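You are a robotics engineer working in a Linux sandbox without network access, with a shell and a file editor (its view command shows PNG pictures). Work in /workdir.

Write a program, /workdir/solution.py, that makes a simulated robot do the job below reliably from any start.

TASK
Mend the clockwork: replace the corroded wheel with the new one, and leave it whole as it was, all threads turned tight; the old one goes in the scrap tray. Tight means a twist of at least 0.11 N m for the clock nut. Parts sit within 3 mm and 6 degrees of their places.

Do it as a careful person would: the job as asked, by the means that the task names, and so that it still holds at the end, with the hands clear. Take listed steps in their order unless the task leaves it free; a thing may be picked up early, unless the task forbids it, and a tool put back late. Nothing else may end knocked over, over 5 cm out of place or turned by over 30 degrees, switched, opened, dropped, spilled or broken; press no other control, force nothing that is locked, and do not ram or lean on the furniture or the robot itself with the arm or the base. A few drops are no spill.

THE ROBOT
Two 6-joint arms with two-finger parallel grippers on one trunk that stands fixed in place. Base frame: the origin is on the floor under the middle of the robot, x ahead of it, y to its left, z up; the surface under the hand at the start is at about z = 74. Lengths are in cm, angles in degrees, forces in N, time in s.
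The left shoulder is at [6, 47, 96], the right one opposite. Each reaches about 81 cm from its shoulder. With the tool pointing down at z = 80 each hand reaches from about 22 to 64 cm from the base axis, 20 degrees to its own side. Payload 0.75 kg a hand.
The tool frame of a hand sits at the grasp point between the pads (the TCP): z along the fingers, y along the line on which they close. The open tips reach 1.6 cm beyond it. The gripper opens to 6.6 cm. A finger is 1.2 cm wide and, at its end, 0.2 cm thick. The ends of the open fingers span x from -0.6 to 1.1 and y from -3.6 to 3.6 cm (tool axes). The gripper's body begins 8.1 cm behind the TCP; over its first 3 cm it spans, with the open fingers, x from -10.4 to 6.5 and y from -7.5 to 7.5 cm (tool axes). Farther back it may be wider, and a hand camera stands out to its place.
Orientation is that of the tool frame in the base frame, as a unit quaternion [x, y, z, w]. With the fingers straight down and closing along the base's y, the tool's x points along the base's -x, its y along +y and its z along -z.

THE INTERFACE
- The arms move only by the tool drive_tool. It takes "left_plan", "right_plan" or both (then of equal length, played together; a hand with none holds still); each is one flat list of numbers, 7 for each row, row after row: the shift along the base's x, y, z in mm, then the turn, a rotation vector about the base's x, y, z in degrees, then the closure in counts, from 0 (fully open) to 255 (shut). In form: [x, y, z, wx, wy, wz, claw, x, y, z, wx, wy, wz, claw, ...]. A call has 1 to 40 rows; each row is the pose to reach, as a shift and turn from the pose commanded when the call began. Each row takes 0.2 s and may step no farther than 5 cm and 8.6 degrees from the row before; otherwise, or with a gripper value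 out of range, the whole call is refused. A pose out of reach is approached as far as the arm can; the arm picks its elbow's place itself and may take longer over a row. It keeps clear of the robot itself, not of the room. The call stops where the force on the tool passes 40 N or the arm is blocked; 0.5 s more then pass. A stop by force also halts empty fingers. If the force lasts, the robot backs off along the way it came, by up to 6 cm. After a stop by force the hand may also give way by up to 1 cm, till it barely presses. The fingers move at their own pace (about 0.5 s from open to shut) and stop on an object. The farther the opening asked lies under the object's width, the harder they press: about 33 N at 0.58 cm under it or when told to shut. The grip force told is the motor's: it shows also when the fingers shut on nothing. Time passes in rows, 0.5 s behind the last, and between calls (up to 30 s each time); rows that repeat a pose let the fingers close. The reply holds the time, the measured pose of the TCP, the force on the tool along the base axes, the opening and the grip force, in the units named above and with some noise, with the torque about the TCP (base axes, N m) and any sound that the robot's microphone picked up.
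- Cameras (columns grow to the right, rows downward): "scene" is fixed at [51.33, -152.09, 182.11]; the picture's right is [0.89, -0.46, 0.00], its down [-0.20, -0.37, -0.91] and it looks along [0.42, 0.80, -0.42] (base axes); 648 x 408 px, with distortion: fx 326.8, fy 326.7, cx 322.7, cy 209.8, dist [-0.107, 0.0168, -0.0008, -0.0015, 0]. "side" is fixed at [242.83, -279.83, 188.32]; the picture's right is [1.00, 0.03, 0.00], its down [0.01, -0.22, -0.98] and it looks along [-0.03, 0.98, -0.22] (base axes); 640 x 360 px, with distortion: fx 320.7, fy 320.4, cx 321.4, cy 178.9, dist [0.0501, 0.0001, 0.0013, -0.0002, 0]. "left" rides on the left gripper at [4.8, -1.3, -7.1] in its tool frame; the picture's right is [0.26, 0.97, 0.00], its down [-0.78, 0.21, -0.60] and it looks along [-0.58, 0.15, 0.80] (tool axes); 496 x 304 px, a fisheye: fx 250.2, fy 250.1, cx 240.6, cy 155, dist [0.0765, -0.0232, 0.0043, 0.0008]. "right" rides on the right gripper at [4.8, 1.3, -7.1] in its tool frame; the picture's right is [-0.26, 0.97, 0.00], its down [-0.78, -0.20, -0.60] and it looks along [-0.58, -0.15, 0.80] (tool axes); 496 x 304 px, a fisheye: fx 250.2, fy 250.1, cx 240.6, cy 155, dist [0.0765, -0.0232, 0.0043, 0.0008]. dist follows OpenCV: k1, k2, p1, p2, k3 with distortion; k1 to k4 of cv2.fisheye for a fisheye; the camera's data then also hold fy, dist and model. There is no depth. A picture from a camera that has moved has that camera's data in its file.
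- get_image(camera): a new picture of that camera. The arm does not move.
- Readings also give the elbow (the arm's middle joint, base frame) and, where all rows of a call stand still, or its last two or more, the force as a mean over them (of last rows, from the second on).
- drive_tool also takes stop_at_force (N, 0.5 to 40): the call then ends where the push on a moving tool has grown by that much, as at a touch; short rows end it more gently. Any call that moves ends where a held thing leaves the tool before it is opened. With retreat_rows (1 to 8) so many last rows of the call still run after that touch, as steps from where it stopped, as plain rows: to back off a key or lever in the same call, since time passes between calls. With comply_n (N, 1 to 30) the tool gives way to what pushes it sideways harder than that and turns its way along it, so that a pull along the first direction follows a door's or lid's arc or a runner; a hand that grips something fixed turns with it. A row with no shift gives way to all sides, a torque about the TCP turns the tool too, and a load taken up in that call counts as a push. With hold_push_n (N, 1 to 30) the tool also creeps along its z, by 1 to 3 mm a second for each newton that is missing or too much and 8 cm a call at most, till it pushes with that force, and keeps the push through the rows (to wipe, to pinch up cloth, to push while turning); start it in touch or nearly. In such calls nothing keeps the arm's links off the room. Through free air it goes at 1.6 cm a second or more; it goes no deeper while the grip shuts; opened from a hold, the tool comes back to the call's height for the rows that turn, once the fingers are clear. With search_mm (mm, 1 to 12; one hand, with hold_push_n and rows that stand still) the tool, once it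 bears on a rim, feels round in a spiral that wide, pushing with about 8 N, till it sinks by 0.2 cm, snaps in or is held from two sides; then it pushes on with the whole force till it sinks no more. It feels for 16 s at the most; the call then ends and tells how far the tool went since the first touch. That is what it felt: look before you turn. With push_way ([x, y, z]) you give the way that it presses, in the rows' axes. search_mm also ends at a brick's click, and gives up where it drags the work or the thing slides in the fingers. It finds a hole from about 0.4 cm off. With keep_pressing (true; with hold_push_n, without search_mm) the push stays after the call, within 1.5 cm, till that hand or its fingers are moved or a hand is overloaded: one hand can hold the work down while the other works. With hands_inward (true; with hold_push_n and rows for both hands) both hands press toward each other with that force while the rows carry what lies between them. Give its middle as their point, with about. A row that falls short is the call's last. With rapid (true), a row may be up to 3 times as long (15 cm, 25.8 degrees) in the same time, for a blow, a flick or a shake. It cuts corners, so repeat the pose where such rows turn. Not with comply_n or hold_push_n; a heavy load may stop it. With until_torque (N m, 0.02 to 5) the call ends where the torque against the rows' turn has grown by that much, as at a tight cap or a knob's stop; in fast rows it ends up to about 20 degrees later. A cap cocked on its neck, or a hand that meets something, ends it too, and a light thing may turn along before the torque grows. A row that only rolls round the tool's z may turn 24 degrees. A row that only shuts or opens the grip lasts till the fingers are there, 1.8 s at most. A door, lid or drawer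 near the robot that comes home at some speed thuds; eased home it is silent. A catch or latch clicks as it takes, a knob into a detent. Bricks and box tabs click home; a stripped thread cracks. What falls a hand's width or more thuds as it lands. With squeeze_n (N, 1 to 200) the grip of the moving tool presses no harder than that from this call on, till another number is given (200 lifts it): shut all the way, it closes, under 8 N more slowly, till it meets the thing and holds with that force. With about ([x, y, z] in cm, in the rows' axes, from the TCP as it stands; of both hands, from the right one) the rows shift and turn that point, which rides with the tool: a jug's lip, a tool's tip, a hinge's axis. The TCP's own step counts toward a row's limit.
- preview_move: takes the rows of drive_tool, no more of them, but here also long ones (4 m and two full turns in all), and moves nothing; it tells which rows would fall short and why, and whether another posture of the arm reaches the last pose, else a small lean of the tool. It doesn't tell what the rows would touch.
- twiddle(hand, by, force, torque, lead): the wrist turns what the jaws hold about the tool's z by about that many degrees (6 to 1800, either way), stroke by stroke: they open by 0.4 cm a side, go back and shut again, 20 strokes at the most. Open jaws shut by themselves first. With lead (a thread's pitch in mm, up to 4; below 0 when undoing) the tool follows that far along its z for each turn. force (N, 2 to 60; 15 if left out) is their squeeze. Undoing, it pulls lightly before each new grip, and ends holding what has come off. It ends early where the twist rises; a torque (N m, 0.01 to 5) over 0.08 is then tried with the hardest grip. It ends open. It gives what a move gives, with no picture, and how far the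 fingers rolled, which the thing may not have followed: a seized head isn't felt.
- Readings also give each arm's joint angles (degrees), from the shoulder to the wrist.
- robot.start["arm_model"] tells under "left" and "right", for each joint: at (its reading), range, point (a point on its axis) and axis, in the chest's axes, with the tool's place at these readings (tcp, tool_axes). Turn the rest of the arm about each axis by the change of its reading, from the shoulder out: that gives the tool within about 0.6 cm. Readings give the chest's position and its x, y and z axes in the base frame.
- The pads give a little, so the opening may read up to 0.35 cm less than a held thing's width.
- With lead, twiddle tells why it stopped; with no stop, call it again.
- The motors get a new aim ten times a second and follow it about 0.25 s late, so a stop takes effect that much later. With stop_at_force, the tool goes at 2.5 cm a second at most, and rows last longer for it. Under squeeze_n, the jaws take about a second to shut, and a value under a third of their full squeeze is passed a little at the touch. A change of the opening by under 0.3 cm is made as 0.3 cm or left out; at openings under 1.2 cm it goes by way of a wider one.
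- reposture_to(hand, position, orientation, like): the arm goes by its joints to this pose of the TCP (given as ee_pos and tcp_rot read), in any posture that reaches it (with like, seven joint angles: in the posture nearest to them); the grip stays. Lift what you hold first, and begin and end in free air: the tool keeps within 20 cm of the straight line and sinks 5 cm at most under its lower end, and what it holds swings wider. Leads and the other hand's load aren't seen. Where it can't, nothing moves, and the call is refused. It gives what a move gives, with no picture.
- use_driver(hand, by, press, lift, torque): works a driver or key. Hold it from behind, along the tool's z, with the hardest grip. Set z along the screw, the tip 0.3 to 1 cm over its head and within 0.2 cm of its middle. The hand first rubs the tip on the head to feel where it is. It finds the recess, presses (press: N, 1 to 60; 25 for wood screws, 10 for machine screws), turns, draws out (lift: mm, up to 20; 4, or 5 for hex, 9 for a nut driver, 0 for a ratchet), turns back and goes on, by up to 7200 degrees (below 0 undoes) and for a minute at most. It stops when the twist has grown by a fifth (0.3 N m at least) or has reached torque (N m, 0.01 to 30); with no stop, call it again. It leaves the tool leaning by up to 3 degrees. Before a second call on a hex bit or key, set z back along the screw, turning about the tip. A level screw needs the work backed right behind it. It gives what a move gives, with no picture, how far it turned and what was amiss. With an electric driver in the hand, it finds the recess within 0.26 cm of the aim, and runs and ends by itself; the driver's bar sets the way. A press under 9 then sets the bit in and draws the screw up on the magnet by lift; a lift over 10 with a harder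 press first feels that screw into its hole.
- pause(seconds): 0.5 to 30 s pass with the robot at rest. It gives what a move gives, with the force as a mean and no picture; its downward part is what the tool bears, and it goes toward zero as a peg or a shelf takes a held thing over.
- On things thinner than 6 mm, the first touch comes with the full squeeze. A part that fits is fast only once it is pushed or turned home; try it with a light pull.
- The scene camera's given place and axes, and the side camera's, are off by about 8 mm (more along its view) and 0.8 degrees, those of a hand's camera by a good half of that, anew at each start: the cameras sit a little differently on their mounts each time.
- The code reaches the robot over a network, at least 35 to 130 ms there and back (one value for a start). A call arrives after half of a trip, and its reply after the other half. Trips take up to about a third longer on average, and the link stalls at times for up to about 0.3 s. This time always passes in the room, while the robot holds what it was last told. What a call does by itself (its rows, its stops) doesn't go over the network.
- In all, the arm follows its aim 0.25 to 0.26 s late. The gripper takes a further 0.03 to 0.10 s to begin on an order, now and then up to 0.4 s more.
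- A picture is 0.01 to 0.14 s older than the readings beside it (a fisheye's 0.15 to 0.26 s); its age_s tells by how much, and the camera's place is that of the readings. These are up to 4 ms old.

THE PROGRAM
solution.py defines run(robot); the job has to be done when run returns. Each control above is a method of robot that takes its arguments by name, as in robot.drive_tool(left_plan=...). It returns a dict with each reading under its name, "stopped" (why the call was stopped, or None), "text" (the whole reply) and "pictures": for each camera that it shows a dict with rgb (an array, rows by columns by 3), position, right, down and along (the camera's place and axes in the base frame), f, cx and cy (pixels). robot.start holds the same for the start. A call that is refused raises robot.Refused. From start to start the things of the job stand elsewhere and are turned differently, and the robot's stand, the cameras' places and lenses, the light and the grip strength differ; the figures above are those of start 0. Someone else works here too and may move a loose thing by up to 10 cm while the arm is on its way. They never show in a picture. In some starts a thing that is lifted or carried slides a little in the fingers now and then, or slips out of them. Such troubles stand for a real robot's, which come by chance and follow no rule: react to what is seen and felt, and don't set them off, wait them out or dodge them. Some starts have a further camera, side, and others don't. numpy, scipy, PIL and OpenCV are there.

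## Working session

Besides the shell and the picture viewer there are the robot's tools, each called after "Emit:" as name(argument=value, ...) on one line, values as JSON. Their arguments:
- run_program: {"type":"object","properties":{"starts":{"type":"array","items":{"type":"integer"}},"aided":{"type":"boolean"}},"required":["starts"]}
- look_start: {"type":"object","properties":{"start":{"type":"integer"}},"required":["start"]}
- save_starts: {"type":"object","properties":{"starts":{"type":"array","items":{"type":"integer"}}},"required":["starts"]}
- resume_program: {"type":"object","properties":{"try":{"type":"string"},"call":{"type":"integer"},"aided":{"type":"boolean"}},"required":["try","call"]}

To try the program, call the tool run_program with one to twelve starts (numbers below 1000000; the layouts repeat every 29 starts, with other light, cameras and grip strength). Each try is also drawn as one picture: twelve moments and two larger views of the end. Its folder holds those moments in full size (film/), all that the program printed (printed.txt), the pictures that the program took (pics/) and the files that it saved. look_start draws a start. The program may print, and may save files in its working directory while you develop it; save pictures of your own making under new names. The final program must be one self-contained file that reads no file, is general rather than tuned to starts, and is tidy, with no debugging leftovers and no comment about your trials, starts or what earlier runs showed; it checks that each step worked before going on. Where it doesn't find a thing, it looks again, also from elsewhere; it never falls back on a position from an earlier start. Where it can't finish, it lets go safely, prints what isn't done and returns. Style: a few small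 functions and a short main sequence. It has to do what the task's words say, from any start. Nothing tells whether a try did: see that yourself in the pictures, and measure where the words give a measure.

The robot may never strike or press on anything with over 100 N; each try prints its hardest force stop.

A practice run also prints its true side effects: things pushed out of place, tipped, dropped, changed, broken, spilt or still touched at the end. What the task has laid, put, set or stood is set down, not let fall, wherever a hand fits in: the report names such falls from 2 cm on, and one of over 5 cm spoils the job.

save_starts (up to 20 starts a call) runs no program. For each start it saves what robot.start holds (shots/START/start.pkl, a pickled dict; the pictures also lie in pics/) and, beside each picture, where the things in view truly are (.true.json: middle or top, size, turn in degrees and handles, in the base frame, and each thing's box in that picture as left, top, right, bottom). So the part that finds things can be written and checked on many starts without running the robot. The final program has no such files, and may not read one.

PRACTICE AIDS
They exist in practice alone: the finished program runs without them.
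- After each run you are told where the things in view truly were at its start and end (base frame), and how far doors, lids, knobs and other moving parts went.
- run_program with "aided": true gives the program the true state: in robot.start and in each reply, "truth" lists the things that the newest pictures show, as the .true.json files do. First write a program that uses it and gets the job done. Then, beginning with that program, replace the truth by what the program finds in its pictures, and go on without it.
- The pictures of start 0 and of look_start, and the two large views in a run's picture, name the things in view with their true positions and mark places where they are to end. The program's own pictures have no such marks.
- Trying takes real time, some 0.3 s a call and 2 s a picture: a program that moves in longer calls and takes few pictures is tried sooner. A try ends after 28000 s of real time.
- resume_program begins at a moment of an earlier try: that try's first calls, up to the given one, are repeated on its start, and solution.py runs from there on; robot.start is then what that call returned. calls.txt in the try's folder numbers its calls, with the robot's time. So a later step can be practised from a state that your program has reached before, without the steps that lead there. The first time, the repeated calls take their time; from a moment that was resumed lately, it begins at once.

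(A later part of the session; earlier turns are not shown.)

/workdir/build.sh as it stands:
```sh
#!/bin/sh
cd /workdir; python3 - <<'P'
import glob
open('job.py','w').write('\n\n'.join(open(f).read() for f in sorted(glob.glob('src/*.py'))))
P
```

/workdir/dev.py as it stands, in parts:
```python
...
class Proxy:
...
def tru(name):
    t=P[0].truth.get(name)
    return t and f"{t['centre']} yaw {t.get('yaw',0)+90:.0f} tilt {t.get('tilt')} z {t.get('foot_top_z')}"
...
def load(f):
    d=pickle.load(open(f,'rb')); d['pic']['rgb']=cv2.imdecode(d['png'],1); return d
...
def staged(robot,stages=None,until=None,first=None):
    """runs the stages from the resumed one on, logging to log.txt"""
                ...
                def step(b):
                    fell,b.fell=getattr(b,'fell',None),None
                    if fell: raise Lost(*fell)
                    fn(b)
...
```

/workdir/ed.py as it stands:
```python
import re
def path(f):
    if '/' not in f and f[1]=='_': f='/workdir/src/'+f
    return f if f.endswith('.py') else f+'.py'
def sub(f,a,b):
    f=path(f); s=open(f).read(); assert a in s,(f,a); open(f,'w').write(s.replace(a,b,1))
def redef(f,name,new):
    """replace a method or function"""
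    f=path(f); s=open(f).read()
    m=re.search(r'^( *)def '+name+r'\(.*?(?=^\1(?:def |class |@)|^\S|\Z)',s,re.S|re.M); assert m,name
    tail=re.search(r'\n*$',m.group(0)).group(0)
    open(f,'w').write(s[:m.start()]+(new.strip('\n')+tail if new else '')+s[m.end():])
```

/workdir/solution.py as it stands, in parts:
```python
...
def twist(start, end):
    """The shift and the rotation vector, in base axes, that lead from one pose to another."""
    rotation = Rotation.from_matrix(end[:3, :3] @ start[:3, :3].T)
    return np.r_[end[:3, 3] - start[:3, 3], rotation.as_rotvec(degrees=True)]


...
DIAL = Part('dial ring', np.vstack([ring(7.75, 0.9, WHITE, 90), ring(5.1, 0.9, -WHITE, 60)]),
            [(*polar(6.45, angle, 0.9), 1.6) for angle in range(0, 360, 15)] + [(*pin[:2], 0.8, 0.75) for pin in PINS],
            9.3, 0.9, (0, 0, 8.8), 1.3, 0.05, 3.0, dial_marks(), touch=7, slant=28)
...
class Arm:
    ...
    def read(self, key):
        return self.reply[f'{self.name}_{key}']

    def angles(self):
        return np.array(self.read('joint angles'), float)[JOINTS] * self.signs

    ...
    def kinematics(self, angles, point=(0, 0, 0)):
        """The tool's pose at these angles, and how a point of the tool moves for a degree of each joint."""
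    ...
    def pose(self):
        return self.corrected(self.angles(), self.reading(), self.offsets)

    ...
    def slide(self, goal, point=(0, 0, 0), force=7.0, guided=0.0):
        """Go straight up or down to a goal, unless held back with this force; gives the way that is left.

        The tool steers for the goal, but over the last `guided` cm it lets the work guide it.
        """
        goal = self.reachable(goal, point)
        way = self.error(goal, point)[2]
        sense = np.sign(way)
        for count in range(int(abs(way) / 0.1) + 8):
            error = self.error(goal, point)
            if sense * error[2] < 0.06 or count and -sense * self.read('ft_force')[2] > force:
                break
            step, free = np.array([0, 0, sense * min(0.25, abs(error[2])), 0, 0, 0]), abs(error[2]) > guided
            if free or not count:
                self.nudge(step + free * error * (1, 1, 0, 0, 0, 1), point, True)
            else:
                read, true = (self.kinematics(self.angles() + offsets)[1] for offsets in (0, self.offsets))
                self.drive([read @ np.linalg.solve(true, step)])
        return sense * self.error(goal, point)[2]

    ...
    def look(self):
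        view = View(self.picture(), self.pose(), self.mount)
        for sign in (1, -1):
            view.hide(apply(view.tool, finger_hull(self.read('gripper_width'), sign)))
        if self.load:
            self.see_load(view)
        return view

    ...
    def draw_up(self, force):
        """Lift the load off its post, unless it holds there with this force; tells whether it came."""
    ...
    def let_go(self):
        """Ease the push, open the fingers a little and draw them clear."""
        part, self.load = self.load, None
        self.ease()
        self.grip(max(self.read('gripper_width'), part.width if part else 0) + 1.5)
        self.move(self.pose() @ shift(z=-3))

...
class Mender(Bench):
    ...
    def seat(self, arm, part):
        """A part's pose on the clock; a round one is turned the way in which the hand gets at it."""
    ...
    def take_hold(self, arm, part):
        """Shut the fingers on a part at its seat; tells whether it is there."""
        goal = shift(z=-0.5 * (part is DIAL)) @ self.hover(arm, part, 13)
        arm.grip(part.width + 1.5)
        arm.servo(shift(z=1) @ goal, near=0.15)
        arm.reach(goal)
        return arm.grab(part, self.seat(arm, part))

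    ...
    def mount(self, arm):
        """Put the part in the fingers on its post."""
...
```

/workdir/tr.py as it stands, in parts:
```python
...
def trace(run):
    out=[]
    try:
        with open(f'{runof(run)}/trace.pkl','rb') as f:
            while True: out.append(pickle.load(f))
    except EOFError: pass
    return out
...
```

```bash
cd /workdir && cat dev.py; grep '##' runs/075_start145/log.txt | cut -c1-330; ls runs/075_start145 | head -20
```

```text
"""development harness: records pictures, fits, states"""
import re,sys,pickle,glob,time,copy,numpy as np,cv2
import job
from job import *
np.set_printoptions(suppress=True,linewidth=200,precision=2)
class Proxy:
    def __init__(s,robot): s.r=robot; s.start=robot.start; s.n=0; s.truth={}; s.Refused=robot.Refused; s.clock=robot.start['clock']; s.calls=0; s.trace=None; s.told={}; s.last=robot.start; s.note(robot.start)
    def note(s,rep):
        for t in rep.get('truth') or []:
            if 'centre' in t: s.truth[t['name']]=t
    def __getattr__(s,k):
        f=getattr(s.r,k)
        def g(**kw):
            if time.time()-T0>LIMIT[0]: raise RuntimeError('time')
            rep=f(**kw); s.calls+=1; s.clock=rep.get('clock',s.clock)
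            pickle.dump((s.calls,k,kw,caller(1),{a:b for a,b in rep.items() if a not in ('pictures','truth','arm_model')},B[0] and [x.slack.copy() for x in B[0].arms]),open('trace.pkl','ab'))
            if k=='get_image': s.truth={}; s.note(rep)
            else:
                s.last=rep
                if s.trace is not None: s.trace.append(rep)
                x=[l for l in rep['text'].split('\n') if not l.startswith(('left_','right_','chest','head','clock','truth')) and 'joints allow' not in l and 'stops so far' not in l]
                if x: print('   >>',k,' | '.join(x)[:500])
            return rep
        return g
T0=time.time(); LIMIT=[5000]; P=[None]; B=[None]; Arm.snapped=False; Arm.signs=np.ones(6)
def caller(n=2):
    f=sys._getframe(n); out=[]
    while f and len(out)<3:
        if f.f_code.co_filename.endswith('job.py'): out.append(f.f_code.co_name)
        f=f.f_back
    return '<'.join(out)
def tru(name):
    t=P[0].truth.get(name)
    return t and f"{t['centre']} yaw {t.get('yaw',0)+90:.0f} tilt {t.get('tilt')} z {t.get('foot_top_z')}"
def install():
    look,fit0,search0,servo0,pic0=Arm.look,job.fit,job.search,Arm.servo,Arm.picture
    def picture(a):
        p=pic0(a); n=P[0].n; P[0].n+=1; p['n']=n
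        ok,png=cv2.imencode('.png',p['rgb'])
        d=dict(pic={k:v for k,v in p.items() if k!='rgb'},png=png,cam=a.name,tag=caller(),tool=a.pose(),mount=a.mount,width=a.read('gripper_width'),truth=P[0].truth,angles=a.angles(),reading=a.reading(),t=P[0].clock,
               clock=B[0].clock,dial=getattr(B[0],'dial',None),load=a.load and a.load.name,held=getattr(a,'held',None))
        pickle.dump(d,open(f'snap_{n:03d}.pkl','wb'))
        old=P[0].told
        for k,t in P[0].truth.items():
            x=tru(k)
            if old.get(k)!=x and (k in PARTS or 'clock' in k): print(f'      truth {k} {x}'); old[k]=x
        return p
    def fit(sights,pose,about,*a,**k):
        T,sh=fit0(sights,pose,about,*a,**k); c=inv(pose)@about; n=sights[0][0].lens.get('n')
        print(f'  [{n}] fit {caller()} share {sh:.2f} at',T[:3,3],f'yaw {heading(T):.1f} tilt {np.degrees(np.arccos(min(1,abs(T[2,2])))):.1f} moved',twist(pose@c,T@c))
        pickle.dump((caller(),n,sights[0][1],pose,T,sights[0][0].hidden.astype(bool).tobytes() and np.packbits(sights[0][0].hidden)),open('fits.pkl','ab'))
        return T,sh
    def search(view,outline,pose,*a,**k):
        T,sc=search0(view,outline,pose,*a,**k)
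        print(f"  [{view[0].lens.get('n')}] search {caller()} score {sc:.2f} at",T[:3,3],f'yaw {heading(T):.0f}'); return T,sc
    def servo(a,goal,*r,**k):
        n=P[0].calls; ok=servo0(a,goal,*r,**k); pt=shift(*k.get('point',r[2] if len(r)>2 else (0,0,0)))
        print(f'    servo {caller()} {P[0].calls-n} calls ok {ok} err',twist(a.pose()@pt,goal@pt)); return ok
    slide0,grip0,roll0=Arm.slide,Arm.grip,Arm.roll
    def slide(a,goal,*r,**k):
        n=P[0].calls; P[0].trace=tr=[]; left=slide0(a,goal,*r,**k); P[0].trace=None; pt=shift(*k.get('point',r[0] if r else (0,0,0)))
        print(f'    slide {caller()} {P[0].calls-n} calls left {left:.2f} err',twist(a.pose()@pt,goal@pt),'z/F',' '.join(f"{x[a.name+'_ee_pos'][2]-tr[0][a.name+'_ee_pos'][2]:.2f}/{x[a.name+'_ft_force'][2]:.0f}" for x in tr)); return left
    def grip(a,w,*r,**k):
        o=grip0(a,w,*r,**k)
        if w==0: print(f'    grip {caller()} {o} {a.read("grip_force")} N at',a.pose()[:3,3],'F',a.read('ft_force'))
        return o
    def roll(a,angle,*r,**k):
        o=roll0(a,angle,*r,**k); print(f'    roll {angle:.0f} -> q6 {a.angles()[5]} at',a.pose()[:3,3],'F',a.read('ft_force'),'T',a.read('wrist_torque'),a.read('gripper_width')); return o
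    see0=Bench.see_clock
    def see_clock(b,a):
        v=see0(b,a)
        if a.load: print('  GAP',a.load.name,twist(np.eye(4),inv(b.seat(a,a.load))@a.pose()@a.held),'HELD',twist(DOWN,inv(a.held)))
        return v
    Bench.see_clock=see_clock
    hunt0,hh0=Bench.hunt,Mender.locate
    def hunt(b,views,part,*a):
        t=time.time()
        with contextlib.redirect_stdout(None): sc,sh,p=hunt0(b,views,part,*a)
        pickle.dump((P[0].n-3,part,a,b.clock,set(b.fitted),dict(b.table.places)),open('hunts.pkl','ab'))
        print(f'  [{P[0].n-3}] HUNT',label(sh),f'{sc:.2f}',p[:3,3],f'yaw {heading(p):.0f} tilt {tilt(p):.0f} ({time.time()-t:.0f}s) truth',tru(part.name)); return sc,sh,p
    def hh(b,a,part,*r):
        h=hh0(b,a,part,*r); print('  HOLD',a.name,label(part),f'hits {h.hits} cost {h.cost:.1f} turned {h.turned} usual {h.usual} tilt {tilt(h.tool@DOWN):.0f}'); return h
    Bench.hunt,Mender.locate=hunt,hh
    Arm.picture,job.fit,job.search,Arm.servo,Arm.slide,Arm.grip,Arm.roll=picture,fit,search,servo,slide,grip,roll
def save(b,name):
    a=b.arms[0]; 
    for x in b.arms: x.robot=None
    reps=[x.reply for x in b.arms]
    for x in b.arms: x.reply={k:v for k,v in x.reply.items() if k!='pictures'}
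    key=f"{P[0].last['clock']}_{P[0].last['left_ee_pos']}_{P[0].last['right_ee_pos']}".replace(' ','')
    pickle.dump((name,key,b),open(f'state_{name}.pkl','wb'))
    for x in b.arms: x.robot=P[0]
    print(f'=== STATE {name} t={P[0].last["clock"]} calls {P[0].calls}')
def begin(robot):
    install(); P[0]=p=Proxy(robot)
    if 'arm_model' in robot.start and robot.start['clock']==0:
        B[0]=Mender(p); return B[0],None
    s=robot.start; key=f"{s['clock']}_{s['left_ee_pos']}_{s['right_ee_pos']}".replace(' ','')
    for f in sorted(glob.glob('/workdir/runs/*/state_*.pkl'))[::-1]:
        try: name,k,b=pickle.load(open(f,'rb'))
        except Exception: continue
        nums=lambda t:np.array(re.findall(r'-?[0-9.]+',t),float)
        if abs(nums(k)-nums(key)).max()<0.9:
            print('resumed',f)
            for x in b.arms: x.robot=p; x.reply=s
            B[0]=b; return b,name
    raise RuntimeError('no state '+key)
def load(f):
    d=pickle.load(open(f,'rb')); d['pic']['rgb']=cv2.imdecode(d['png'],1); return d
def view_of(d):
    v=View(d['pic'],d['tool'],d['mount'])
    for sg in (1,-1): v.hide(apply(v.tool,finger_hull(d['width'],sg)))
    return v
PARTS={p.name:p for p in vars(job).values() if isinstance(p,Part)}
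def label(p): return p.name+(f'#{TOPPLED[p.upright].index(p)}' if p.upright else '')
def part_named(n): return TOPPLED[PARTS[n.split('#')[0]]][int(n[-1])] if '#' in n else PARTS[n]
Part.__reduce__=lambda s:(part_named,(label(s),))

import contextlib,traceback
def staged(robot,stages=None,until=None,first=None):
    """runs the stages from the resumed one on, logging to log.txt"""
    global T0; T0=t0=time.time(); stages=stages or [(f.__name__,f) for f in STEPS.values()]+[('withdraw',Mender.withdraw)]
    fetch0,recover0=Mender.fetch,Mender.recover
    def fetch(b,a,part,*r):
        if not a.load and 'recover' not in [f.name for f in traceback.extract_stack()]: b.fell=None; save(b,stages[b.stage][0]+'_'+part.name.replace(' ','_'))
        return fetch0(b,a,part,*r)
    def recover(b,part,last):
        b.fell=(part,last); b.losses=getattr(b,'losses',0)+1; save(b,f'lost{b.losses}_'+part.name.replace(' ','_')); b.fell=None; LOST.append(part.name)
        return recover0(b,part,last)
    Mender.fetch,Mender.recover=fetch,recover; LOST=[]
    with open('log.txt','w',buffering=1) as f, contextlib.redirect_stdout(f):
        b,name=begin(robot); done=name; err=''; b.stage=getattr(b,'stage',0)
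        try:
            if first: first(b)
            while b.stage<len(stages):
                n,fn=stages[b.stage]
                def step(b):
                    fell,b.fell=getattr(b,'fell',None),None
                    if fell: raise Lost(*fell)
                    fn(b)
                b.attempt(step); b.stage+=1; save(b,n); done=n
                if n==until: break
        except Exception as e:
            traceback.print_exc(file=f); err=repr(e)
            try:
                a=b.busy or b.worker; a.picture(); a.load=None; a.move(a.reachable(raised(a.pose()))); a.picture()
            except Exception: pass
    print('done',done,err,'lost',LOST,'calls',P[0].calls,'pics',P[0].n,'real',round(time.time()-t0))
Part.__repr__=label
## sag 4 gripped GAP [ 0.03 -0.01  0.02 -0.05 -0.21 -0.17] inhand [ 0.01  0.02 -0.03  0.37  0.15  0.18] F [2.8, 4.4, 7.8] T [-0.11, 0.02, -0.08] [47.0, -4.8, 83.3] yaw 16 tilt 0 z [82.8, 83.7]
## tilted GAP [ 0.01  0.01  0.32 -0.17 -3.48 -0.12] inhand [ 0.01  0.   -0.02  0.16 -0.16 -0.69] F [6.4, 7.2, -3.2] T [-0.05, 0.17, -0.21] [47.0, -4.8, 83.6] yaw 16 tilt 3 z [82.7, 84.6]
## left 2.98 GAP [ 0.03  0.11  0.8  -5.08 -1.54  0.09] inhand [-0.06 -0.18  0.16  4.86 -1.8  -1.26] F [6.4, 8.3, -12.7] T [0.1, 0.07, -0.46] [46.9, -4.7, 84.2] yaw 16 tilt 6 z [82.7, 85.8]
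## sag 6 gripped GAP [ 0.03 -0.01 -0.02 -0.09 -0.37 -0.07] inhand [-0.01 -0.04  0.    0.21  0.02 -0.15] F [1.7, 0.0, 1.2] T [0.08, -0.18, -0.01] [46.9, -4.8, 83.2] yaw 16 tilt 0 z [82.8, 83.7]
## tilted GAP [ 0.05 -0.02  0.48 -0.22 -5.55 -0.22] inhand [-0.   -0.03 -0.   -0.23 -0.29 -0.64] F [5.6, 5.2, 1.1] T [-0.01, 0.18, -0.21] [46.9, -4.8, 83.8] yaw 16 tilt 5 z [82.6, 85.1]
## left 3.02 GAP [-0.09  0.    0.75 -4.75 -2.67 -1.26] inhand [-0.09 -0.27  0.23  4.1  -2.61 -0.16] F [7.2, 8.5, -13.7] T [0.18, 0.07, -0.33] [46.8, -4.9, 84.3] yaw 15 tilt 6 z [82.6, 85.9]
## sag 8 gripped GAP [ 0.03 -0.06 -0.05 -0.2  -0.44 -0.15] inhand [0.03 0.08 0.12 0.19 0.44 0.15] F [-3.9, -4.8, 0.9] T [-0.02, -0.04, -0.21] [47.0, -4.8, 83.2] yaw 16 tilt 0 z [82.8, 83.7]
## tilted GAP [ 0.06  0.03  0.32  0.71 -6.36 -0.  ] inhand [-0.02  0.03  0.25 -1.93 -1.21 -0.63] F [3.4, 5.0, -1.4] T [-0.08, 0.38, -0.38] [46.9, -4.8, 84.0] yaw 16 tilt 7 z [82.5, 85.4]
## left 2.95 GAP [-0.06 -0.01  0.72 -4.59 -3.03 -0.75] inhand [-0.1  -0.12  0.39  3.39 -4.12 -0.32] F [7.2, 9.8, -13.0] T [0.07, 0.26, -0.39] [46.8, -4.8, 84.3] yaw 15 tilt 6 z [82.6, 85.9]
## sag 2 gripped GAP [-0.01 -0.02 -0.02 -0.15 -0.22 -0.11] inhand [-0.01  0.01 -0.01  0.33  0.35  0.12] F [-1.4, -0.2, 0.7] T [0.11, -0.09, -0.2] [46.9, -4.8, 83.2] yaw 16 tilt 0 z [82.8, 83.7]
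## tilted GAP [ 0.   -0.03  0.12 -0.25 -1.96 -0.08] inhand [-0.01  0.01 -0.02  0.21  0.19 -0.19] F [6.4, 5.4, -1.2] T [-0.08, 0.17, -0.14] [46.9, -4.8, 83.4] yaw 16 tilt 2 z [82.7, 84.2]
## left 2.92 GAP [-0.02  0.08  0.48 -4.62  0.91 -0.01] inhand [-0.08 -0.16  0.2   4.44 -2.49 -0.56] F [7.8, 7.8, -12.6] T [0.05, 0.12, -0.16] [46.9, -4.8, 84.0] yaw 16 tilt 6 z [82.6, 85.3]
## sag 10 gripped GAP [-0.    0.   -0.02 -0.23 -0.32 -0.14] inhand [-0.   -0.02  0.04  0.07  0.36 -0.2 ] F [-3.3, -4.9, 0.8] T [0.15, -0.27, -0.18] [46.9, -4.8, 83.3] yaw 16 tilt 0 z [82.8, 83.7]
## tilted GAP [-0.02  0.02  0.59 -0.16 -6.81 -0.25] inhand [-0.05  0.    0.09 -0.86 -2.77 -0.55] F [4.6, 6.0, -0.8] T [-0.17, 0.55, -0.25] [46.9, -4.8, 84.0] yaw 16 tilt 7 z [82.5, 85.4]
## left 3.64 GAP [-0.02  0.01  0.69 -0.84 -6.48 -0.19] inhand [-0.05 -0.01  0.09 -0.4  -2.98 -0.59] F [7.1, 8.3, -12.4] T [0.03, 0.25, -0.19] [46.9, -4.8, 84.0] yaw 16 tilt 6 z [82.5, 85.5]
calls.txt
film
film.png
fits.pkl
log.txt
pics
printed.txt
snap_000.pkl
snap_001.pkl
snap_002.pkl
snap_003.pkl
snap_004.pkl
snap_005.pkl
snap_006.pkl
snap_007.pkl
snap_008.pkl
snap_009.pkl
snap_010.pkl
snap_011.pkl
snap_012.pkl
```

```bash
cd /workdir && sed -n 1,75p runs/075_start145/log.txt | cut -c1-260
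```

```text
resumed /workdir/runs/074_start145/state_strip_dial_ring.pkl
      truth clock movement [46.3, -5.0, 80.8] yaw 16 tilt 0 z [74.0, 87.6]
      truth hour wheel [46.3, -5.0, 83.3] yaw 16 tilt 0 z [81.5, 85.1]
      truth new wheel [53.9, 20.1, 74.9] yaw 255 tilt 0 z [74.0, 75.7]
      truth dial ring [47.0, -4.8, 83.2] yaw 16 tilt 0 z [82.8, 83.7]
      truth minute hand [51.7, -22.4, 74.5] yaw 14 tilt 0 z [74.0, 75.0]
      truth hour hand [31.6, 9.0, 74.5] yaw 59 tilt 0 z [74.0, 75.0]
      truth clock nut [30.3, -19.4, 74.7] yaw 81 tilt 0 z [74.0, 75.5]
      truth corroded wheel [42.6, -2.9, 81.7] yaw 16 tilt 0 z [80.8, 82.5]
      truth scrap tray [52.0, -36.0, 75.2] yaw 0 tilt 0 z [74.0, 76.4]
  [0] fit see_clock<hover<take_hold share 0.96 at [46.95 -4.59 73.92] yaw 16.9 tilt 0.1 moved [-0.18  0.02 -0.08 -0.01 -0.08  0.14]
    servo take_hold<attempt 2 calls ok None err [-0.04  0.05  0.03  0.19 -0.11  0.54]
    slide reach<take_hold<attempt 6 calls left 0.00 err [-0.01 -0.2  -0.   -0.    0.17 -0.2 ] z/F 0.00/0 -0.02/2 -0.03/0 -0.30/1 -0.33/2 -0.56/2
    servo reach<take_hold<attempt 0 calls ok None err [-0.01 -0.2  -0.   -0.    0.17 -0.2 ]
    grip grab<take_hold<attempt 2.97 25.8 N at [40.55 -5.15 83.82] F [2.8, 4.4, 7.8]
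## sag 4 gripped GAP [ 0.03 -0.01  0.02 -0.05 -0.21 -0.17] inhand [ 0.01  0.02 -0.03  0.37  0.15  0.18] F [2.8, 4.4, 7.8] T [-0.11, 0.02, -0.08] [47.0, -4.8, 83.3] yaw 16 tilt 0 z [82.8, 83.7]
## tilted GAP [ 0.01  0.01  0.32 -0.17 -3.48 -0.12] inhand [ 0.01  0.   -0.02  0.16 -0.16 -0.69] F [6.4, 7.2, -3.2] T [-0.05, 0.17, -0.21] [47.0, -4.8, 83.6] yaw 16 tilt 3 z [82.7, 84.6]
    slide attempt 8 calls left 2.98 err [ 0.02  0.01  2.98  0.27 -0.19  0.24] z/F 0.00/-4 0.00/-6 0.14/-7 0.27/-8 0.44/-8 0.62/-9 0.73/-9 0.78/-13
## left 2.98 GAP [ 0.03  0.11  0.8  -5.08 -1.54  0.09] inhand [-0.06 -0.18  0.16  4.86 -1.8  -1.26] F [6.4, 8.3, -12.7] T [0.1, 0.07, -0.46] [46.9, -4.7, 84.2] yaw 16 tilt 6 z [82.7, 85.8]
    slide attempt 14 calls left 0.09 err [ 0.    0.07 -0.09 -1.25  1.05  0.26] z/F 0.00/-8 -0.01/-7 -0.02/-5 -0.04/-3 -0.12/-2 -0.19/-2 -0.24/0 -0.33/2 -0.44/1 -0.54/2 -0.59/1 -0.64/2 -0.69/4 -0.73/8
      truth dial ring [47.0, -4.8, 83.2] yaw 16 tilt 0 z [82.8, 83.7]
  [4] fit see_clock<hover<take_hold share 0.95 at [46.91 -4.58 73.96] yaw 17.0 tilt 0.1 moved [-0.03  0.02 -0.04 -0.05 -0.    0.1 ]
    servo take_hold<attempt 2 calls ok None err [ 0.02  0.09  0.02  0.06 -0.21 -0.49]
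    slide reach<take_hold<attempt 6 calls left 0.01 err [ 0.17 -0.04 -0.01  0.43 -0.25  0.09] z/F 0.00/0 -0.10/-0 -0.31/0 -0.29/-1 -0.58/0 -0.89/1
    servo reach<take_hold<attempt 0 calls ok None err [ 0.17 -0.04 -0.01  0.43 -0.25  0.09]
    grip grab<take_hold<attempt 2.96 25.8 N at [40.54 -5.33 83.85] F [1.7, 0.0, 1.2]
## sag 6 gripped GAP [ 0.03 -0.01 -0.02 -0.09 -0.37 -0.07] inhand [-0.01 -0.04  0.    0.21  0.02 -0.15] F [1.7, 0.0, 1.2] T [0.08, -0.18, -0.01] [46.9, -4.8, 83.2] yaw 16 tilt 0 z [82.8, 83.7]
## tilted GAP [ 0.05 -0.02  0.48 -0.22 -5.55 -0.22] inhand [-0.   -0.03 -0.   -0.23 -0.29 -0.64] F [5.6, 5.2, 1.1] T [-0.01, 0.18, -0.21] [46.9, -4.8, 83.8] yaw 16 tilt 5 z [82.6, 85.1]
    slide attempt 9 calls left 3.02 err [ 0.18  0.06  3.02  0.37 -0.42  0.34] z/F 0.00/-1 0.00/-4 0.00/-4 0.08/-6 0.25/-7 0.36/-8 0.44/-10 0.70/-8 0.75/-14
## left 3.02 GAP [-0.09  0.    0.75 -4.75 -2.67 -1.26] inhand [-0.09 -0.27  0.23  4.1  -2.61 -0.16] F [7.2, 8.5, -13.7] T [0.18, 0.07, -0.33] [46.8, -4.9, 84.3] yaw 15 tilt 6 z [82.6, 85.9]
    slide attempt 13 calls left 0.08 err [ 0.01  0.08 -0.08 -0.39  0.43 -0.05] z/F 0.00/-9 -0.01/-3 -0.06/-2 -0.14/-1 -0.24/-2 -0.32/-1 -0.37/2 -0.45/2 -0.56/2 -0.58/2 -0.64/2 -0.66/2 -0.68/8
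      truth dial ring [47.0, -4.8, 83.2] yaw 16 tilt 0 z [82.8, 83.7]
  [8] fit see_clock<hover<take_hold share 0.96 at [46.91 -4.51 73.99] yaw 17.0 tilt 0.0 moved [ 0.01  0.07 -0.01 -0.02  0.04 -0.02]
    servo take_hold<attempt 2 calls ok None err [-0.14  0.03 -0.04  0.08 -0.16 -0.01]
    slide reach<take_hold<attempt 3 calls left -0.02 err [-0.07  0.05  0.02  0.52 -0.52  0.2 ] z/F 0.00/1 -0.52/2 -0.67/0
    servo reach<take_hold<attempt 0 calls ok None err [-0.07  0.05  0.02  0.52 -0.52  0.2 ]
    grip grab<take_hold<attempt 2.96 25.9 N at [40.58 -5.3  83.94] F [-3.9, -4.8, 0.9]
## sag 8 gripped GAP [ 0.03 -0.06 -0.05 -0.2  -0.44 -0.15] inhand [0.03 0.08 0.12 0.19 0.44 0.15] F [-3.9, -4.8, 0.9] T [-0.02, -0.04, -0.21] [47.0, -4.8, 83.2] yaw 16 tilt 0 z [82.8, 83.7]
## tilted GAP [ 0.06  0.03  0.32  0.71 -6.36 -0.  ] inhand [-0.02  0.03  0.25 -1.93 -1.21 -0.63] F [3.4, 5.0, -1.4] T [-0.08, 0.38, -0.38] [46.9, -4.8, 84.0] yaw 16 tilt 7 z [82.5, 85.4]
    slide attempt 9 calls left 2.95 err [ 0.14  0.04  2.95  0.14 -0.36  0.07] z/F 0.00/-4 0.01/-6 0.05/-8 0.31/-6 0.42/-8 0.55/-9 0.66/-10 0.74/-11 0.82/-13
## left 2.95 GAP [-0.06 -0.01  0.72 -4.59 -3.03 -0.75] inhand [-0.1  -0.12  0.39  3.39 -4.12 -0.32] F [7.2, 9.8, -13.0] T [0.07, 0.26, -0.39] [46.8, -4.8, 84.3] yaw 15 tilt 6 z [82.6, 85.9]
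    slide attempt 10 calls left 0.66 err [ 0.02  0.04 -0.66 -0.53  0.76 -0.56] z/F 0.00/-9 -0.01/-6 -0.04/-3 -0.12/-3 -0.17/-3 -0.18/0 -0.18/2 -0.18/4 -0.19/6 -0.20/8
      truth dial ring [47.0, -4.8, 83.2] yaw 16 tilt 0 z [82.8, 83.7]
  [12] fit see_clock<hover<take_hold share 0.95 at [46.92 -4.56 73.96] yaw 16.9 tilt 0.0 moved [ 0.   -0.06 -0.04  0.02 -0.02 -0.07]
    servo take_hold<attempt 2 calls ok None err [-0.02 -0.03 -0.09 -0.2   0.15  0.14]
    slide reach<take_hold<attempt 4 calls left -0.09 err [-0.06  0.17  0.09  0.18 -0.15 -0.18] z/F 0.00/0 -0.38/0 -0.56/2 -0.85/1
    servo reach<take_hold<attempt 0 calls ok None err [-0.06  0.17  0.09  0.18 -0.15 -0.18]
    grip grab<take_hold<attempt 2.97 25.6 N at [40.55 -5.52 83.75] F [-1.4, -0.2, 0.7]
## sag 2 gripped GAP [-0.01 -0.02 -0.02 -0.15 -0.22 -0.11] inhand [-0.01  0.01 -0.01  0.33  0.35  0.12] F [-1.4, -0.2, 0.7] T [0.11, -0.09, -0.2] [46.9, -4.8, 83.2] yaw 16 tilt 0 z [82.8, 83.7]
## tilted GAP [ 0.   -0.03  0.12 -0.25 -1.96 -0.08] inhand [-0.01  0.01 -0.02  0.21  0.19 -0.19] F [6.4, 5.4, -1.2] T [-0.08, 0.17, -0.14] [46.9, -4.8, 83.4] yaw 16 tilt 2 z [82.7, 84.2]
    slide attempt 8 calls left 2.92 err [ 0.05 -0.02  2.92  0.19 -0.12  0.24] z/F 0.00/-4 0.01/-5 0.10/-7 0.26/-7 0.44/-8 0.64/-10 0.73/-10 0.85/-13
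## left 2.92 GAP [-0.02  0.08  0.48 -4.62  0.91 -0.01] inhand [-0.08 -0.16  0.2   4.44 -2.49 -0.56] F [7.8, 7.8, -12.6] T [0.05, 0.12, -0.16] [46.9, -4.8, 84.0] yaw 16 tilt 6 z [82.6, 85.3]
    slide attempt 14 calls left 0.14 err [ 0.    0.04 -0.14 -1.14  0.98  0.15] z/F 0.00/-7 -0.01/-6 -0.03/-4 -0.11/-2 -0.21/-1 -0.31/-1 -0.44/-1 -0.50/-0 -0.60/-0 -0.68/-0 -0.75/0 -0.76/2 -0.76/6 -0.77/10
      truth dial ring [46.9, -4.8, 83.2] yaw 16 tilt 0 z [82.8, 83.7]
  [16] fit see_clock<hover<take_hold share 0.96 at [46.94 -4.59 73.96] yaw 17.0 tilt 0.1 moved [ 0.01 -0.03 -0.04 -0.03 -0.07  0.09]
    servo take_hold<attempt 2 calls ok None err [-0.06  0.03 -0.03  0.21 -0.09 -0.16]
    slide reach<take_hold<attempt 5 calls left 0.04 err [ 0.   -0.04 -0.04  0.31  0.08  0.  ] z/F 0.00/2 -0.16/1 -0.47/2 -0.57/1 -0.79/1
    servo reach<take_hold<attempt 0 calls ok None err [ 0.   -0.04 -0.04  0.31  0.08  0.  ]
    grip grab<take_hold<attempt 2.96 26.1 N at [40.53 -5.34 83.93] F [-3.3, -4.9, 0.8]
## sag 10 gripped GAP [-0.    0.   -0.02 -0.23 -0.32 -0.14] inhand [-0.   -0.02  0.04  0.07  0.36 -0.2 ] F [-3.3, -4.9, 0.8] T [0.15, -0.27, -0.18] [46.9, -4.8, 83.3] yaw 16 tilt 0 z [82.8, 83.7]
## tilted GAP [-0.02  0.02  0.59 -0.16 -6.81 -0.25] inhand [-0.05  0.    0.09 -0.86 -2.77 -0.55] F [4.6, 6.0, -0.8] T [-0.17, 0.55, -0.25] [46.9, -4.8, 84.0] yaw 16 tilt 7 z [82.5, 85.4]
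    slide attempt 5 calls left 3.64 err [-0.01  0.02  3.64  0.26 -0.05 -0.05] z/F 0.00/-4 0.00/-6 0.01/-9 0.02/-10 0.12/-12
## left 3.64 GAP [-0.02  0.01  0.69 -0.84 -6.48 -0.19] inhand [-0.05 -0.01  0.09 -0.4  -2.98 -0.59] F [7.1, 8.3, -12.4] T [0.03, 0.25, -0.19] [46.9, -4.8, 84.0] yaw 16 tilt 6 z [82.5, 85.5]
    slide attempt 9 calls left 0.15 err [-0.02  0.01 -0.15 -0.02  0.16 -0.09] z/F 0.00/-9 0.00/-9 0.00/-7 0.00/-4 0.00/-3 0.00/-3 0.00/-0 0.00/0 0.00/1
=== STATE trial t=514.3 calls 190
```

```bash
cd /workdir && cat tr.py; python3 - <<'P'
import pickle,sys
sys.path.insert(0,'.')
import numpy as np
np.set_printoptions(suppress=True,linewidth=200,precision=2)
f=open('runs/075_start145/trace.pkl','rb')
try:
    while 1:
        n,k,kw,c,rep,sl=pickle.load(f)
        if n>75: break
        if k=='get_image': print(n,'pic'); continue
        print(n,c[:28].ljust(28),np.array(kw['right_plan'][-7:]),len(kw['right_plan'])//7,rep['right_ee_pos'],np.array(rep['right_joint angles'])[[0,1,3,4,5,6]],rep['right_ft_force'],rep['right_wrist_torque'])
except EOFError: pass
P
```

```text
"""tr.py RUN from to [arm]"""
import sys,pickle
from dv import runof,np
def trace(run):
    out=[]
    try:
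        with open(f'{runof(run)}/trace.pkl','rb') as f:
            while True: out.append(pickle.load(f))
    except EOFError: pass
    return out
if __name__=='__main__':
    arm='right'
    for n,k,kw,who,rep,slack in trace(sys.argv[1]):
        arm='left' if 'left_plan' in kw else 'right' if 'right_plan' in kw else arm
        if int(sys.argv[2])<=n<=int(sys.argv[3]) and k!='get_image':
            p=np.reshape(kw.get(arm+'_plan',[0]*7),(-1,7))
            print(n,who[:26],arm[0],len(p),np.round(p[-1],1).tolist(),'->',rep[arm+'_ee_pos'],rep[arm+'_joint angles'] if 'j' in sys.argv else '','F',rep[arm+'_ft_force'],'T',rep[arm+'_wrist_torque'],'w',rep[arm+'_gripper_width'],rep[arm+'_grip_force'],(rep['stopped'] or '')[:30])
1 drive<move<travel            [ -2.82  -5.71 159.93   8.27  -4.04   0.31 120.  ] 7 [30.83, 5.69, 94.81] [63.7 48.7 34.9  3.1 90.7  1.3] [0.9, 2.5, -1.7] [-0.01, -0.03, 0.02]
2 drive<move<travel            [  99.48 -125.24    2.41   -5.96    0.06   39.59  120.  ] 8 [40.73, -6.39, 95.67] [ 48.1  41.2  47.    3.6  94.2 -53.6] [4.5, 6.3, 0.7] [0.0, -0.02, -0.06]
3 drive<move<travel            [ -6.98   3.92 -81.51  -1.88   0.74  -0.45 120.  ] 4 [40.02, -6.32, 88.93] [ 49.   42.3  58.    3.1  82.9 -53.3] [1.5, 0.1, 0.8] [0.03, 0.04, 0.06]
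4 pic
5 drive<grip<take_hold         [ 0.  0.  0.  0.  0.  0. 80.] 3 [39.95, -6.3, 88.76] [ 49.   42.3  58.3   3.2  82.5 -53.3] [1.1, 0.7, 0.9] [-0.07, 0.01, 0.01]
6 drive<move<servo             [  6.52  -4.59 -35.25   0.14  -0.22  -1.13  80.  ] 4 [40.28, -6.47, 85.47] [ 48.7  43.9  61.7   3.   77.1 -53.3] [0.5, 0.2, 2.1] [0.0, 0.05, 0.02]
7 drive<nudge<servo            [-4.54  5.28 -1.14 -0.    0.   -0.   80.  ] 1 [40.2, -6.5, 85.18] [ 48.7  44.2  61.7   3.   77.1 -52.8] [-2.1, -3.0, 1.8] [0.0, -0.01, 0.05]
8 drive<nudge<slide            [-0.18  0.84 -2.06  0.07 -0.01  1.16 80.  ] 1 [40.04, -6.47, 84.77] [ 48.8  44.7  61.7   3.2  77.1 -53.3] [-2.7, -3.8, 0.4] [-0.04, -0.01, -0.03]
9 drive<nudge<slide            [ 5.06 -4.3  -3.57 -0.04  0.   -0.6  80.  ] 1 [40.27, -6.25, 84.75] [ 48.8  44.7  61.7   3.1  76.2 -53.4] [-0.4, 0.1, 1.6] [-0.01, 0.05, -0.1]
10 drive<nudge<slide            [-0.91 -1.86  2.16 -0.05  0.01 -0.81 80.  ] 1 [40.33, -6.51, 84.74] [ 48.5  44.7  61.7   3.2  76.7 -53.2] [1.6, 0.9, 0.0] [-0.01, -0.03, 0.07]
11 drive<nudge<slide            [-3.87  6.71 -4.64  0.1  -0.01  1.66 80.  ] 1 [40.19, -6.14, 84.47] [ 48.9  44.9  61.9   3.1  75.7 -53.3] [0.6, 0.6, 1.0] [-0.06, 0.06, -0.06]
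12 drive<nudge<slide            [ 4.77 -6.03  1.63 -0.    0.   -0.   80.  ] 1 [40.29, -6.51, 84.44] [ 48.6  44.9  61.9   3.1  76.3 -54.2] [-3.0, -1.9, 1.5] [0.0, -0.05, -0.04]
13 drive<nudge<slide            [-5.65  4.54 -4.66 -0.05  0.01 -0.81 80.  ] 1 [40.19, -6.26, 84.21] [ 48.9  45.1  62.    3.   75.6 -53.4] [0.2, 0.6, 1.6] [-0.03, 0.04, 0.05]
14 drive<grip<grab              [  0.   0.   0.   0.   0.   0. 255.] 3 [40.17, -6.23, 84.17] [ 48.9  45.   62.2   3.1  75.3 -53.4] [2.8, 4.4, 7.8] [-0.11, 0.02, -0.08]
15 pic
16 drive<move<attempt           [  1.4    1.37  13.3    1.57  -5.01  -0.37 255.  ] 3 [40.12, -6.32, 84.02] [ 49.7  42.7  66.7   0.7  70.3 -50.9] [6.4, 7.2, -3.2] [-0.05, 0.17, -0.21]
17 pic
18 drive<nudge<slide            [  0.07  -0.37   2.93   0.     0.    -0.   255.  ] 1 [40.12, -6.32, 84.02] [ 49.7  42.7  66.7   0.7  70.3 -50.9] [3.8, 4.4, -4.5] [0.07, 0.11, -0.22]
19 drive<slide<attempt          [ -0.03   0.01   2.5    0.01   0.01   0.02 255.  ] 1 [40.11, -6.33, 84.02] [ 49.8  42.7  66.7   0.7  70.4 -50.8] [5.1, 6.6, -5.6] [0.04, 0.12, -0.18]
20 drive<slide<attempt          [ -0.03   0.01   2.5    0.01   0.01   0.02 255.  ] 1 [40.11, -6.34, 84.16] [ 49.8  42.7  66.6   0.7  70.6 -50.7] [5.4, 6.6, -6.9] [0.03, 0.1, -0.22]
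21 drive<slide<attempt          [ -0.03   0.01   2.5    0.01   0.01   0.02 255.  ] 1 [40.09, -6.34, 84.29] [ 49.8  42.6  66.5   0.7  70.8 -50.7] [4.1, 6.7, -7.6] [0.01, 0.12, -0.27]
22 drive<slide<attempt          [ -0.03   0.01   2.5    0.     0.01   0.02 255.  ] 1 [40.08, -6.33, 84.46] [ 49.8  42.4  66.4   0.7  71.2 -50.7] [5.7, 7.1, -7.9] [0.03, 0.05, -0.23]
23 drive<slide<attempt          [ -0.03   0.01   2.5    0.     0.01   0.02 255.  ] 1 [40.09, -6.33, 84.64] [ 49.8  42.4  66.1   0.7  71.5 -50.7] [5.7, 7.2, -8.6] [0.0, 0.13, -0.26]
24 drive<slide<attempt          [ -0.03   0.01   2.5    0.     0.     0.02 255.  ] 1 [40.1, -6.32, 84.75] [ 49.8  42.3  66.1   0.7  71.6 -50.7] [5.6, 8.6, -8.8] [0.04, 0.08, -0.33]
25 drive<slide<attempt          [ -0.03   0.01   2.5    0.     0.     0.02 255.  ] 1 [40.09, -6.32, 84.8] [ 49.8  42.3  66.    0.7  71.8 -50.7] [6.4, 8.3, -12.7] [0.1, 0.07, -0.46]
26 pic
27 drive<nudge<slide            [ -1.96  -2.33  -6.43   0.     0.    -0.   255.  ] 1 [40.05, -6.35, 84.8] [ 49.8  41.8  66.9   0.7  70.8 -50.7] [11.7, 14.1, -8.3] [-0.07, 0.24, -0.37]
28 drive<slide<attempt          [  0.03  -0.01  -2.5   -0.    -0.01  -0.02 255.  ] 1 [40.05, -6.36, 84.79] [ 49.8  41.7  67.1   0.7  70.6 -50.7] [10.5, 12.1, -7.3] [-0.05, 0.21, -0.34]
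29 drive<slide<attempt          [  0.03  -0.01  -2.5   -0.    -0.01  -0.02 255.  ] 1 [40.06, -6.36, 84.78] [ 49.8  41.6  67.3   0.7  70.4 -50.7] [9.8, 11.3, -4.6] [-0.02, 0.14, -0.32]
30 drive<slide<attempt          [  0.03  -0.01  -2.5   -0.01  -0.01  -0.02 255.  ] 1 [40.06, -6.36, 84.76] [ 49.8  41.5  67.5   0.7  70.1 -50.7] [8.2, 8.7, -3.2] [0.02, 0.15, -0.29]
31 drive<slide<attempt          [  0.03  -0.01  -2.5   -0.01  -0.01  -0.02 255.  ] 1 [40.1, -6.36, 84.68] [ 49.8  41.5  67.7   0.6  69.8 -50.7] [7.2, 8.1, -2.1] [0.05, 0.12, -0.28]
32 drive<slide<attempt          [  0.03  -0.01  -2.5   -0.01  -0.01  -0.02 255.  ] 1 [40.11, -6.36, 84.61] [ 49.8  41.5  67.8   0.6  69.6 -50.7] [6.8, 6.3, -1.9] [0.06, 0.2, -0.28]
33 drive<slide<attempt          [  0.03  -0.01  -2.5   -0.01  -0.01  -0.02 255.  ] 1 [40.11, -6.37, 84.56] [ 49.8  41.5  67.9   0.5  69.4 -50.7] [5.4, 5.2, 0.0] [0.15, -0.07, -0.34]
34 drive<slide<attempt          [  0.03  -0.01  -2.5   -0.01  -0.01  -0.02 255.  ] 1 [40.12, -6.39, 84.47] [ 49.8  41.5  68.1   0.5  69.1 -50.7] [4.2, 4.4, 1.6] [0.14, -0.11, -0.36]
35 drive<slide<attempt          [  0.03  -0.01  -2.5   -0.01  -0.01  -0.02 255.  ] 1 [40.1, -6.4, 84.36] [ 49.8  41.5  68.3   0.5  68.8 -50.7] [3.7, 3.2, 1.2] [0.1, -0.09, -0.35]
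36 drive<slide<attempt          [  0.03  -0.01  -2.5   -0.01  -0.01  -0.02 255.  ] 1 [40.12, -6.4, 84.26] [ 49.8  41.5  68.6   0.6  68.5 -50.7] [3.2, 2.6, 1.7] [0.12, 0.07, -0.43]
37 drive<slide<attempt          [  0.03  -0.01  -2.5   -0.01  -0.01  -0.02 255.  ] 1 [40.11, -6.39, 84.21] [ 49.8  41.5  68.7   0.6  68.3 -50.6] [2.8, 2.9, 0.8] [0.06, 0.12, -0.29]
38 drive<slide<attempt          [  0.03  -0.01  -2.23  -0.    -0.    -0.02 255.  ] 1 [40.11, -6.39, 84.16] [ 49.8  41.5  68.8   0.6  68.1 -50.5] [1.7, 1.0, 1.8] [0.09, 0.15, -0.34]
39 drive<slide<attempt          [  0.02  -0.01  -1.73  -0.    -0.    -0.01 255.  ] 1 [40.13, -6.4, 84.11] [ 49.8  41.5  68.9   0.6  68.  -50.5] [1.0, -0.2, 3.5] [0.07, 0.13, -0.4]
40 drive<slide<attempt          [  0.01  -0.    -1.26  -0.    -0.    -0.01 255.  ] 1 [40.14, -6.4, 84.07] [ 49.8  41.5  69.    0.6  67.8 -50.4] [1.6, 2.3, 7.8] [-0.07, 0.17, -0.43]
41 drive<nudge<ease             [ -0.24  -0.2    1.     0.     0.    -0.   255.  ] 1 [40.14, -6.4, 84.07] [ 49.8  41.5  69.    0.6  67.7 -50.4] [2.7, 3.2, 8.0] [-0.03, 0.14, -0.27]
42 drive<grip<let_go            [ 0.  0.  0.  0.  0.  0. 80.] 3 [40.07, -6.44, 84.03] [ 49.9  41.5  69.1   0.3  67.8 -50.6] [0.4, 0.3, 1.3] [0.05, -0.01, -0.06]
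43 drive<move<let_go            [-1.79  0.36 33.33  0.4  -0.33  0.19 80.  ] 3 [39.56, -6.92, 85.67] [ 50.   39.8  69.    0.3  71.  -50.6] [-0.6, -0.2, -2.5] [0.03, -0.07, -0.03]
44 drive<move<travel            [ 7.71 -1.11 18.22 -1.57  5.18  0.44 80.  ] 3 [40.19, -6.55, 88.73] [ 48.7  42.   58.9   3.   82.  -53.2] [-4.2, -4.4, -0.5] [-0.01, -0.07, -0.05]
45 pic
46 drive<grip<take_hold         [ 0.  0.  0.  0.  0.  0. 80.] 3 [40.21, -6.52, 88.75] [ 48.7  42.1  58.7   3.   82.1 -53.2] [-4.0, -4.8, -0.4] [-0.03, -0.07, -0.05]
47 drive<move<servo             [ -6.25   2.54 -38.52  -0.49   0.36   0.62  80.  ] 3 [40.09, -6.3, 85.29] [ 48.9  44.1  61.7   3.2  76.9 -53.3] [1.2, 0.3, 1.8] [-0.05, 0.06, -0.02]
48 drive<nudge<servo            [ 5.62 -4.32  2.26 -0.    0.   -0.   80.  ] 1 [40.11, -6.53, 85.24] [ 48.7  44.1  61.8   3.3  77.2 -54. ] [-2.7, -2.4, 0.8] [0.0, -0.05, -0.09]
49 drive<nudge<slide            [-1.69  7.35  0.63 -0.03  0.   -0.47 80.  ] 1 [40.24, -6.31, 85.17] [ 48.8  45.   60.2   3.1  78.2 -53.3] [-5.0, -4.7, 0.0] [0.06, 0.0, 0.01]
50 drive<nudge<slide            [-1.98 -2.33  1.6  -0.    0.   -0.   80.  ] 1 [40.19, -6.26, 85.07] [ 48.8  45.1  60.2   3.1  78.2 -53.3] [2.8, 2.8, -0.1] [0.0, 0.05, 0.01]
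51 drive<nudge<slide            [ 4.09 -5.05  0.09  0.01 -0.    0.11 80.  ] 1 [40.15, -6.45, 84.86] [ 48.8  45.2  60.7   3.1  78.  -53.4] [2.8, 4.1, 0.2] [-0.02, 0.05, -0.05]
52 drive<nudge<slide            [-0.4   0.31 -2.5   0.01 -0.    0.12 80.  ] 1 [40.21, -6.48, 84.88] [ 48.7  45.1  60.7   3.1  78.  -53.8] [1.9, 2.7, -0.6] [-0.01, 0.09, -0.03]
53 drive<nudge<slide            [-1.27  0.52 -3.76 -0.06  0.01 -0.86 80.  ] 1 [40.22, -6.49, 84.59] [ 48.7  45.1  61.2   3.1  77.3 -53.7] [2.5, 2.2, 0.1] [-0.04, 0.05, 0.05]
54 drive<nudge<slide            [-4.49  3.3  -3.66  0.02 -0.    0.25 80.  ] 1 [39.97, -6.4, 84.28] [ 48.9  45.1  61.9   3.1  76.5 -53.1] [3.3, 2.8, 0.6] [-0.05, 0.02, 0.04]
55 drive<grip<grab              [  0.   0.   0.   0.   0.   0. 255.] 3 [40.15, -6.41, 84.21] [ 48.8  45.1  62.    2.9  76.  -52.9] [1.7, 0.0, 1.2] [0.08, -0.18, -0.01]
56 pic
57 drive<move<attempt           [ -0.23  -1.06   0.29   0.67  -6.2   -0.52 255.  ] 3 [40.15, -6.51, 83.97] [ 50.2  41.9  68.5  -1.   68.6 -49.4] [5.6, 5.2, 1.1] [-0.01, 0.18, -0.21]
58 pic
59 drive<nudge<slide            [ -0.1   -0.2    2.93   0.     0.    -0.   255.  ] 1 [40.14, -6.51, 83.97] [ 50.2  41.9  68.5  -1.   68.6 -49.4] [4.5, 5.0, -0.6] [0.04, 0.09, -0.23]
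60 drive<slide<attempt          [ -0.03   0.01   2.5    0.01   0.01   0.02 255.  ] 1 [40.14, -6.51, 83.97] [ 50.2  41.9  68.5  -1.   68.7 -49.4] [5.7, 6.4, -3.8] [0.08, 0.09, -0.24]
61 drive<slide<attempt          [ -0.03   0.01   2.5    0.01   0.01   0.02 255.  ] 1 [40.13, -6.52, 83.97] [ 50.2  41.9  68.5  -1.   68.7 -49.3] [6.6, 5.8, -4.4] [0.1, 0.06, -0.29]
62 drive<slide<attempt          [ -0.03   0.01   2.5    0.01   0.01   0.02 255.  ] 1 [40.1, -6.52, 84.05] [ 50.2  41.9  68.3  -1.   68.9 -49.3] [7.5, 8.0, -6.5] [0.01, 0.1, -0.22]
63 drive<slide<attempt          [ -0.03   0.01   2.5    0.01   0.01   0.02 255.  ] 1 [40.08, -6.55, 84.22] [ 50.2  41.7  68.2  -1.   69.2 -49.3] [7.2, 8.2, -7.1] [0.06, 0.1, -0.23]
64 drive<slide<attempt          [ -0.03   0.01   2.5    0.01   0.01   0.02 255.  ] 1 [40.08, -6.56, 84.33] [ 50.2  41.6  68.2  -1.   69.4 -49.3] [8.3, 9.7, -8.4] [0.08, 0.09, -0.28]
65 drive<slide<attempt          [ -0.03   0.01   2.5    0.01   0.01   0.02 255.  ] 1 [40.07, -6.57, 84.41] [ 50.2  41.6  68.   -1.   69.6 -49.2] [9.0, 10.6, -9.5] [0.04, 0.09, -0.23]
66 drive<slide<attempt          [ -0.03   0.01   2.5    0.01   0.01   0.02 255.  ] 1 [39.98, -6.56, 84.67] [ 50.3  41.4  67.9  -0.9  70.1 -49.2] [7.6, 8.9, -7.6] [0.05, 0.14, -0.34]
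67 drive<slide<attempt          [ -0.03   0.01   2.5    0.01   0.01   0.02 255.  ] 1 [39.95, -6.56, 84.72] [ 50.3  41.4  67.8  -0.9  70.3 -49.2] [7.2, 8.5, -13.7] [0.18, 0.07, -0.33]
68 pic
69 drive<nudge<slide            [  0.64  -1.09  -5.99   0.     0.    -0.   255.  ] 1 [39.96, -6.55, 84.72] [ 50.3  41.4  67.8  -0.9  70.3 -49.2] [8.0, 8.9, -9.2] [0.09, 0.25, -0.34]
70 drive<slide<attempt          [  0.03  -0.01  -2.5   -0.01  -0.01  -0.02 255.  ] 1 [39.97, -6.55, 84.71] [ 50.3  41.4  67.9  -0.9  70.2 -49.2] [6.8, 8.5, -3.4] [0.01, 0.22, -0.21]
71 drive<slide<attempt          [  0.03  -0.01  -2.5   -0.01  -0.01  -0.02 255.  ] 1 [40.01, -6.56, 84.66] [ 50.3  41.4  68.   -1.   70.  -49.3] [6.4, 7.0, -2.4] [0.03, 0.15, -0.18]
72 drive<slide<attempt          [  0.03  -0.01  -2.5   -0.01  -0.01  -0.02 255.  ] 1 [40.05, -6.58, 84.58] [ 50.3  41.4  68.2  -1.2  69.7 -49.4] [6.5, 6.4, -1.0] [-0.02, 0.15, -0.1]
73 drive<slide<attempt          [  0.03  -0.01  -2.5   -0.01  -0.01  -0.02 255.  ] 1 [40.09, -6.59, 84.48] [ 50.3  41.4  68.3  -1.2  69.4 -49.5] [5.5, 5.0, -1.7] [0.03, 0.15, -0.17]
74 drive<slide<attempt          [  0.03  -0.01  -2.5   -0.01  -0.01  -0.02 255.  ] 1 [40.12, -6.59, 84.4] [ 50.3  41.4  68.5  -1.2  69.1 -49.5] [5.7, 4.4, -0.6] [0.03, 0.16, -0.15]
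75 drive<slide<attempt          [  0.03  -0.01  -2.5   -0.01  -0.01  -0.02 255.  ] 1 [40.13, -6.59, 84.35] [ 50.2  41.4  68.6  -1.2  68.9 -49.5] [3.8, 2.8, 2.0] [0.11, 0.0, -0.24]
```

```bash
cd /workdir && python3 - <<'P'
from ed import *
sub('d_arm',"""                read, true = (self.kinematics(self.angles() + offsets)[1] for offsets in (0, self.offsets))
""","""                read, true = (self.kinematics(self.angles() + offsets)[1] for offsets in (0, self.offsets))
                step[:2] = GIVE * np.array(self.read('ft_force')[:2])
""")
sub('d_arm',"""CUBE =""","""GIVE = 0.02                                             # how far a guided step yields sideways, cm for each N
CUBE =""")
P
./build.sh
cat > x10.py <<'P'
import sys; sys.path.insert(0,'/workdir')
from dev import *
def trial(b):
    a=b.worker
    def gap(tag):
        with contextlib.redirect_stdout(None):
            held=a.held; a.look(); g=twist(np.eye(4),inv(b.seat(a,DIAL))@a.pose()@a.held); h=twist(inv(held),inv(a.held)); a.held=held
        print('##',tag,'GAP',g,'inhand',h,'F',a.read('ft_force'),'T',a.read('wrist_torque'),tru('dial ring'))
    for give in 0.02,0.02,0.035,0.01,0.02:
        job.GIVE=give
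        b.take_hold(a,DIAL)
        ok=a.draw_up(11); gap(f'give {give} came {ok}')
        if ok: b.fitted.remove(DIAL); a.look(); b.mount(a)
        else: a.let_go()
def run(robot): staged(robot,stages=[('x',None)]*2+[('trial',trial)])
P
cp x10.py solution.py
```

```text
(no output)
```

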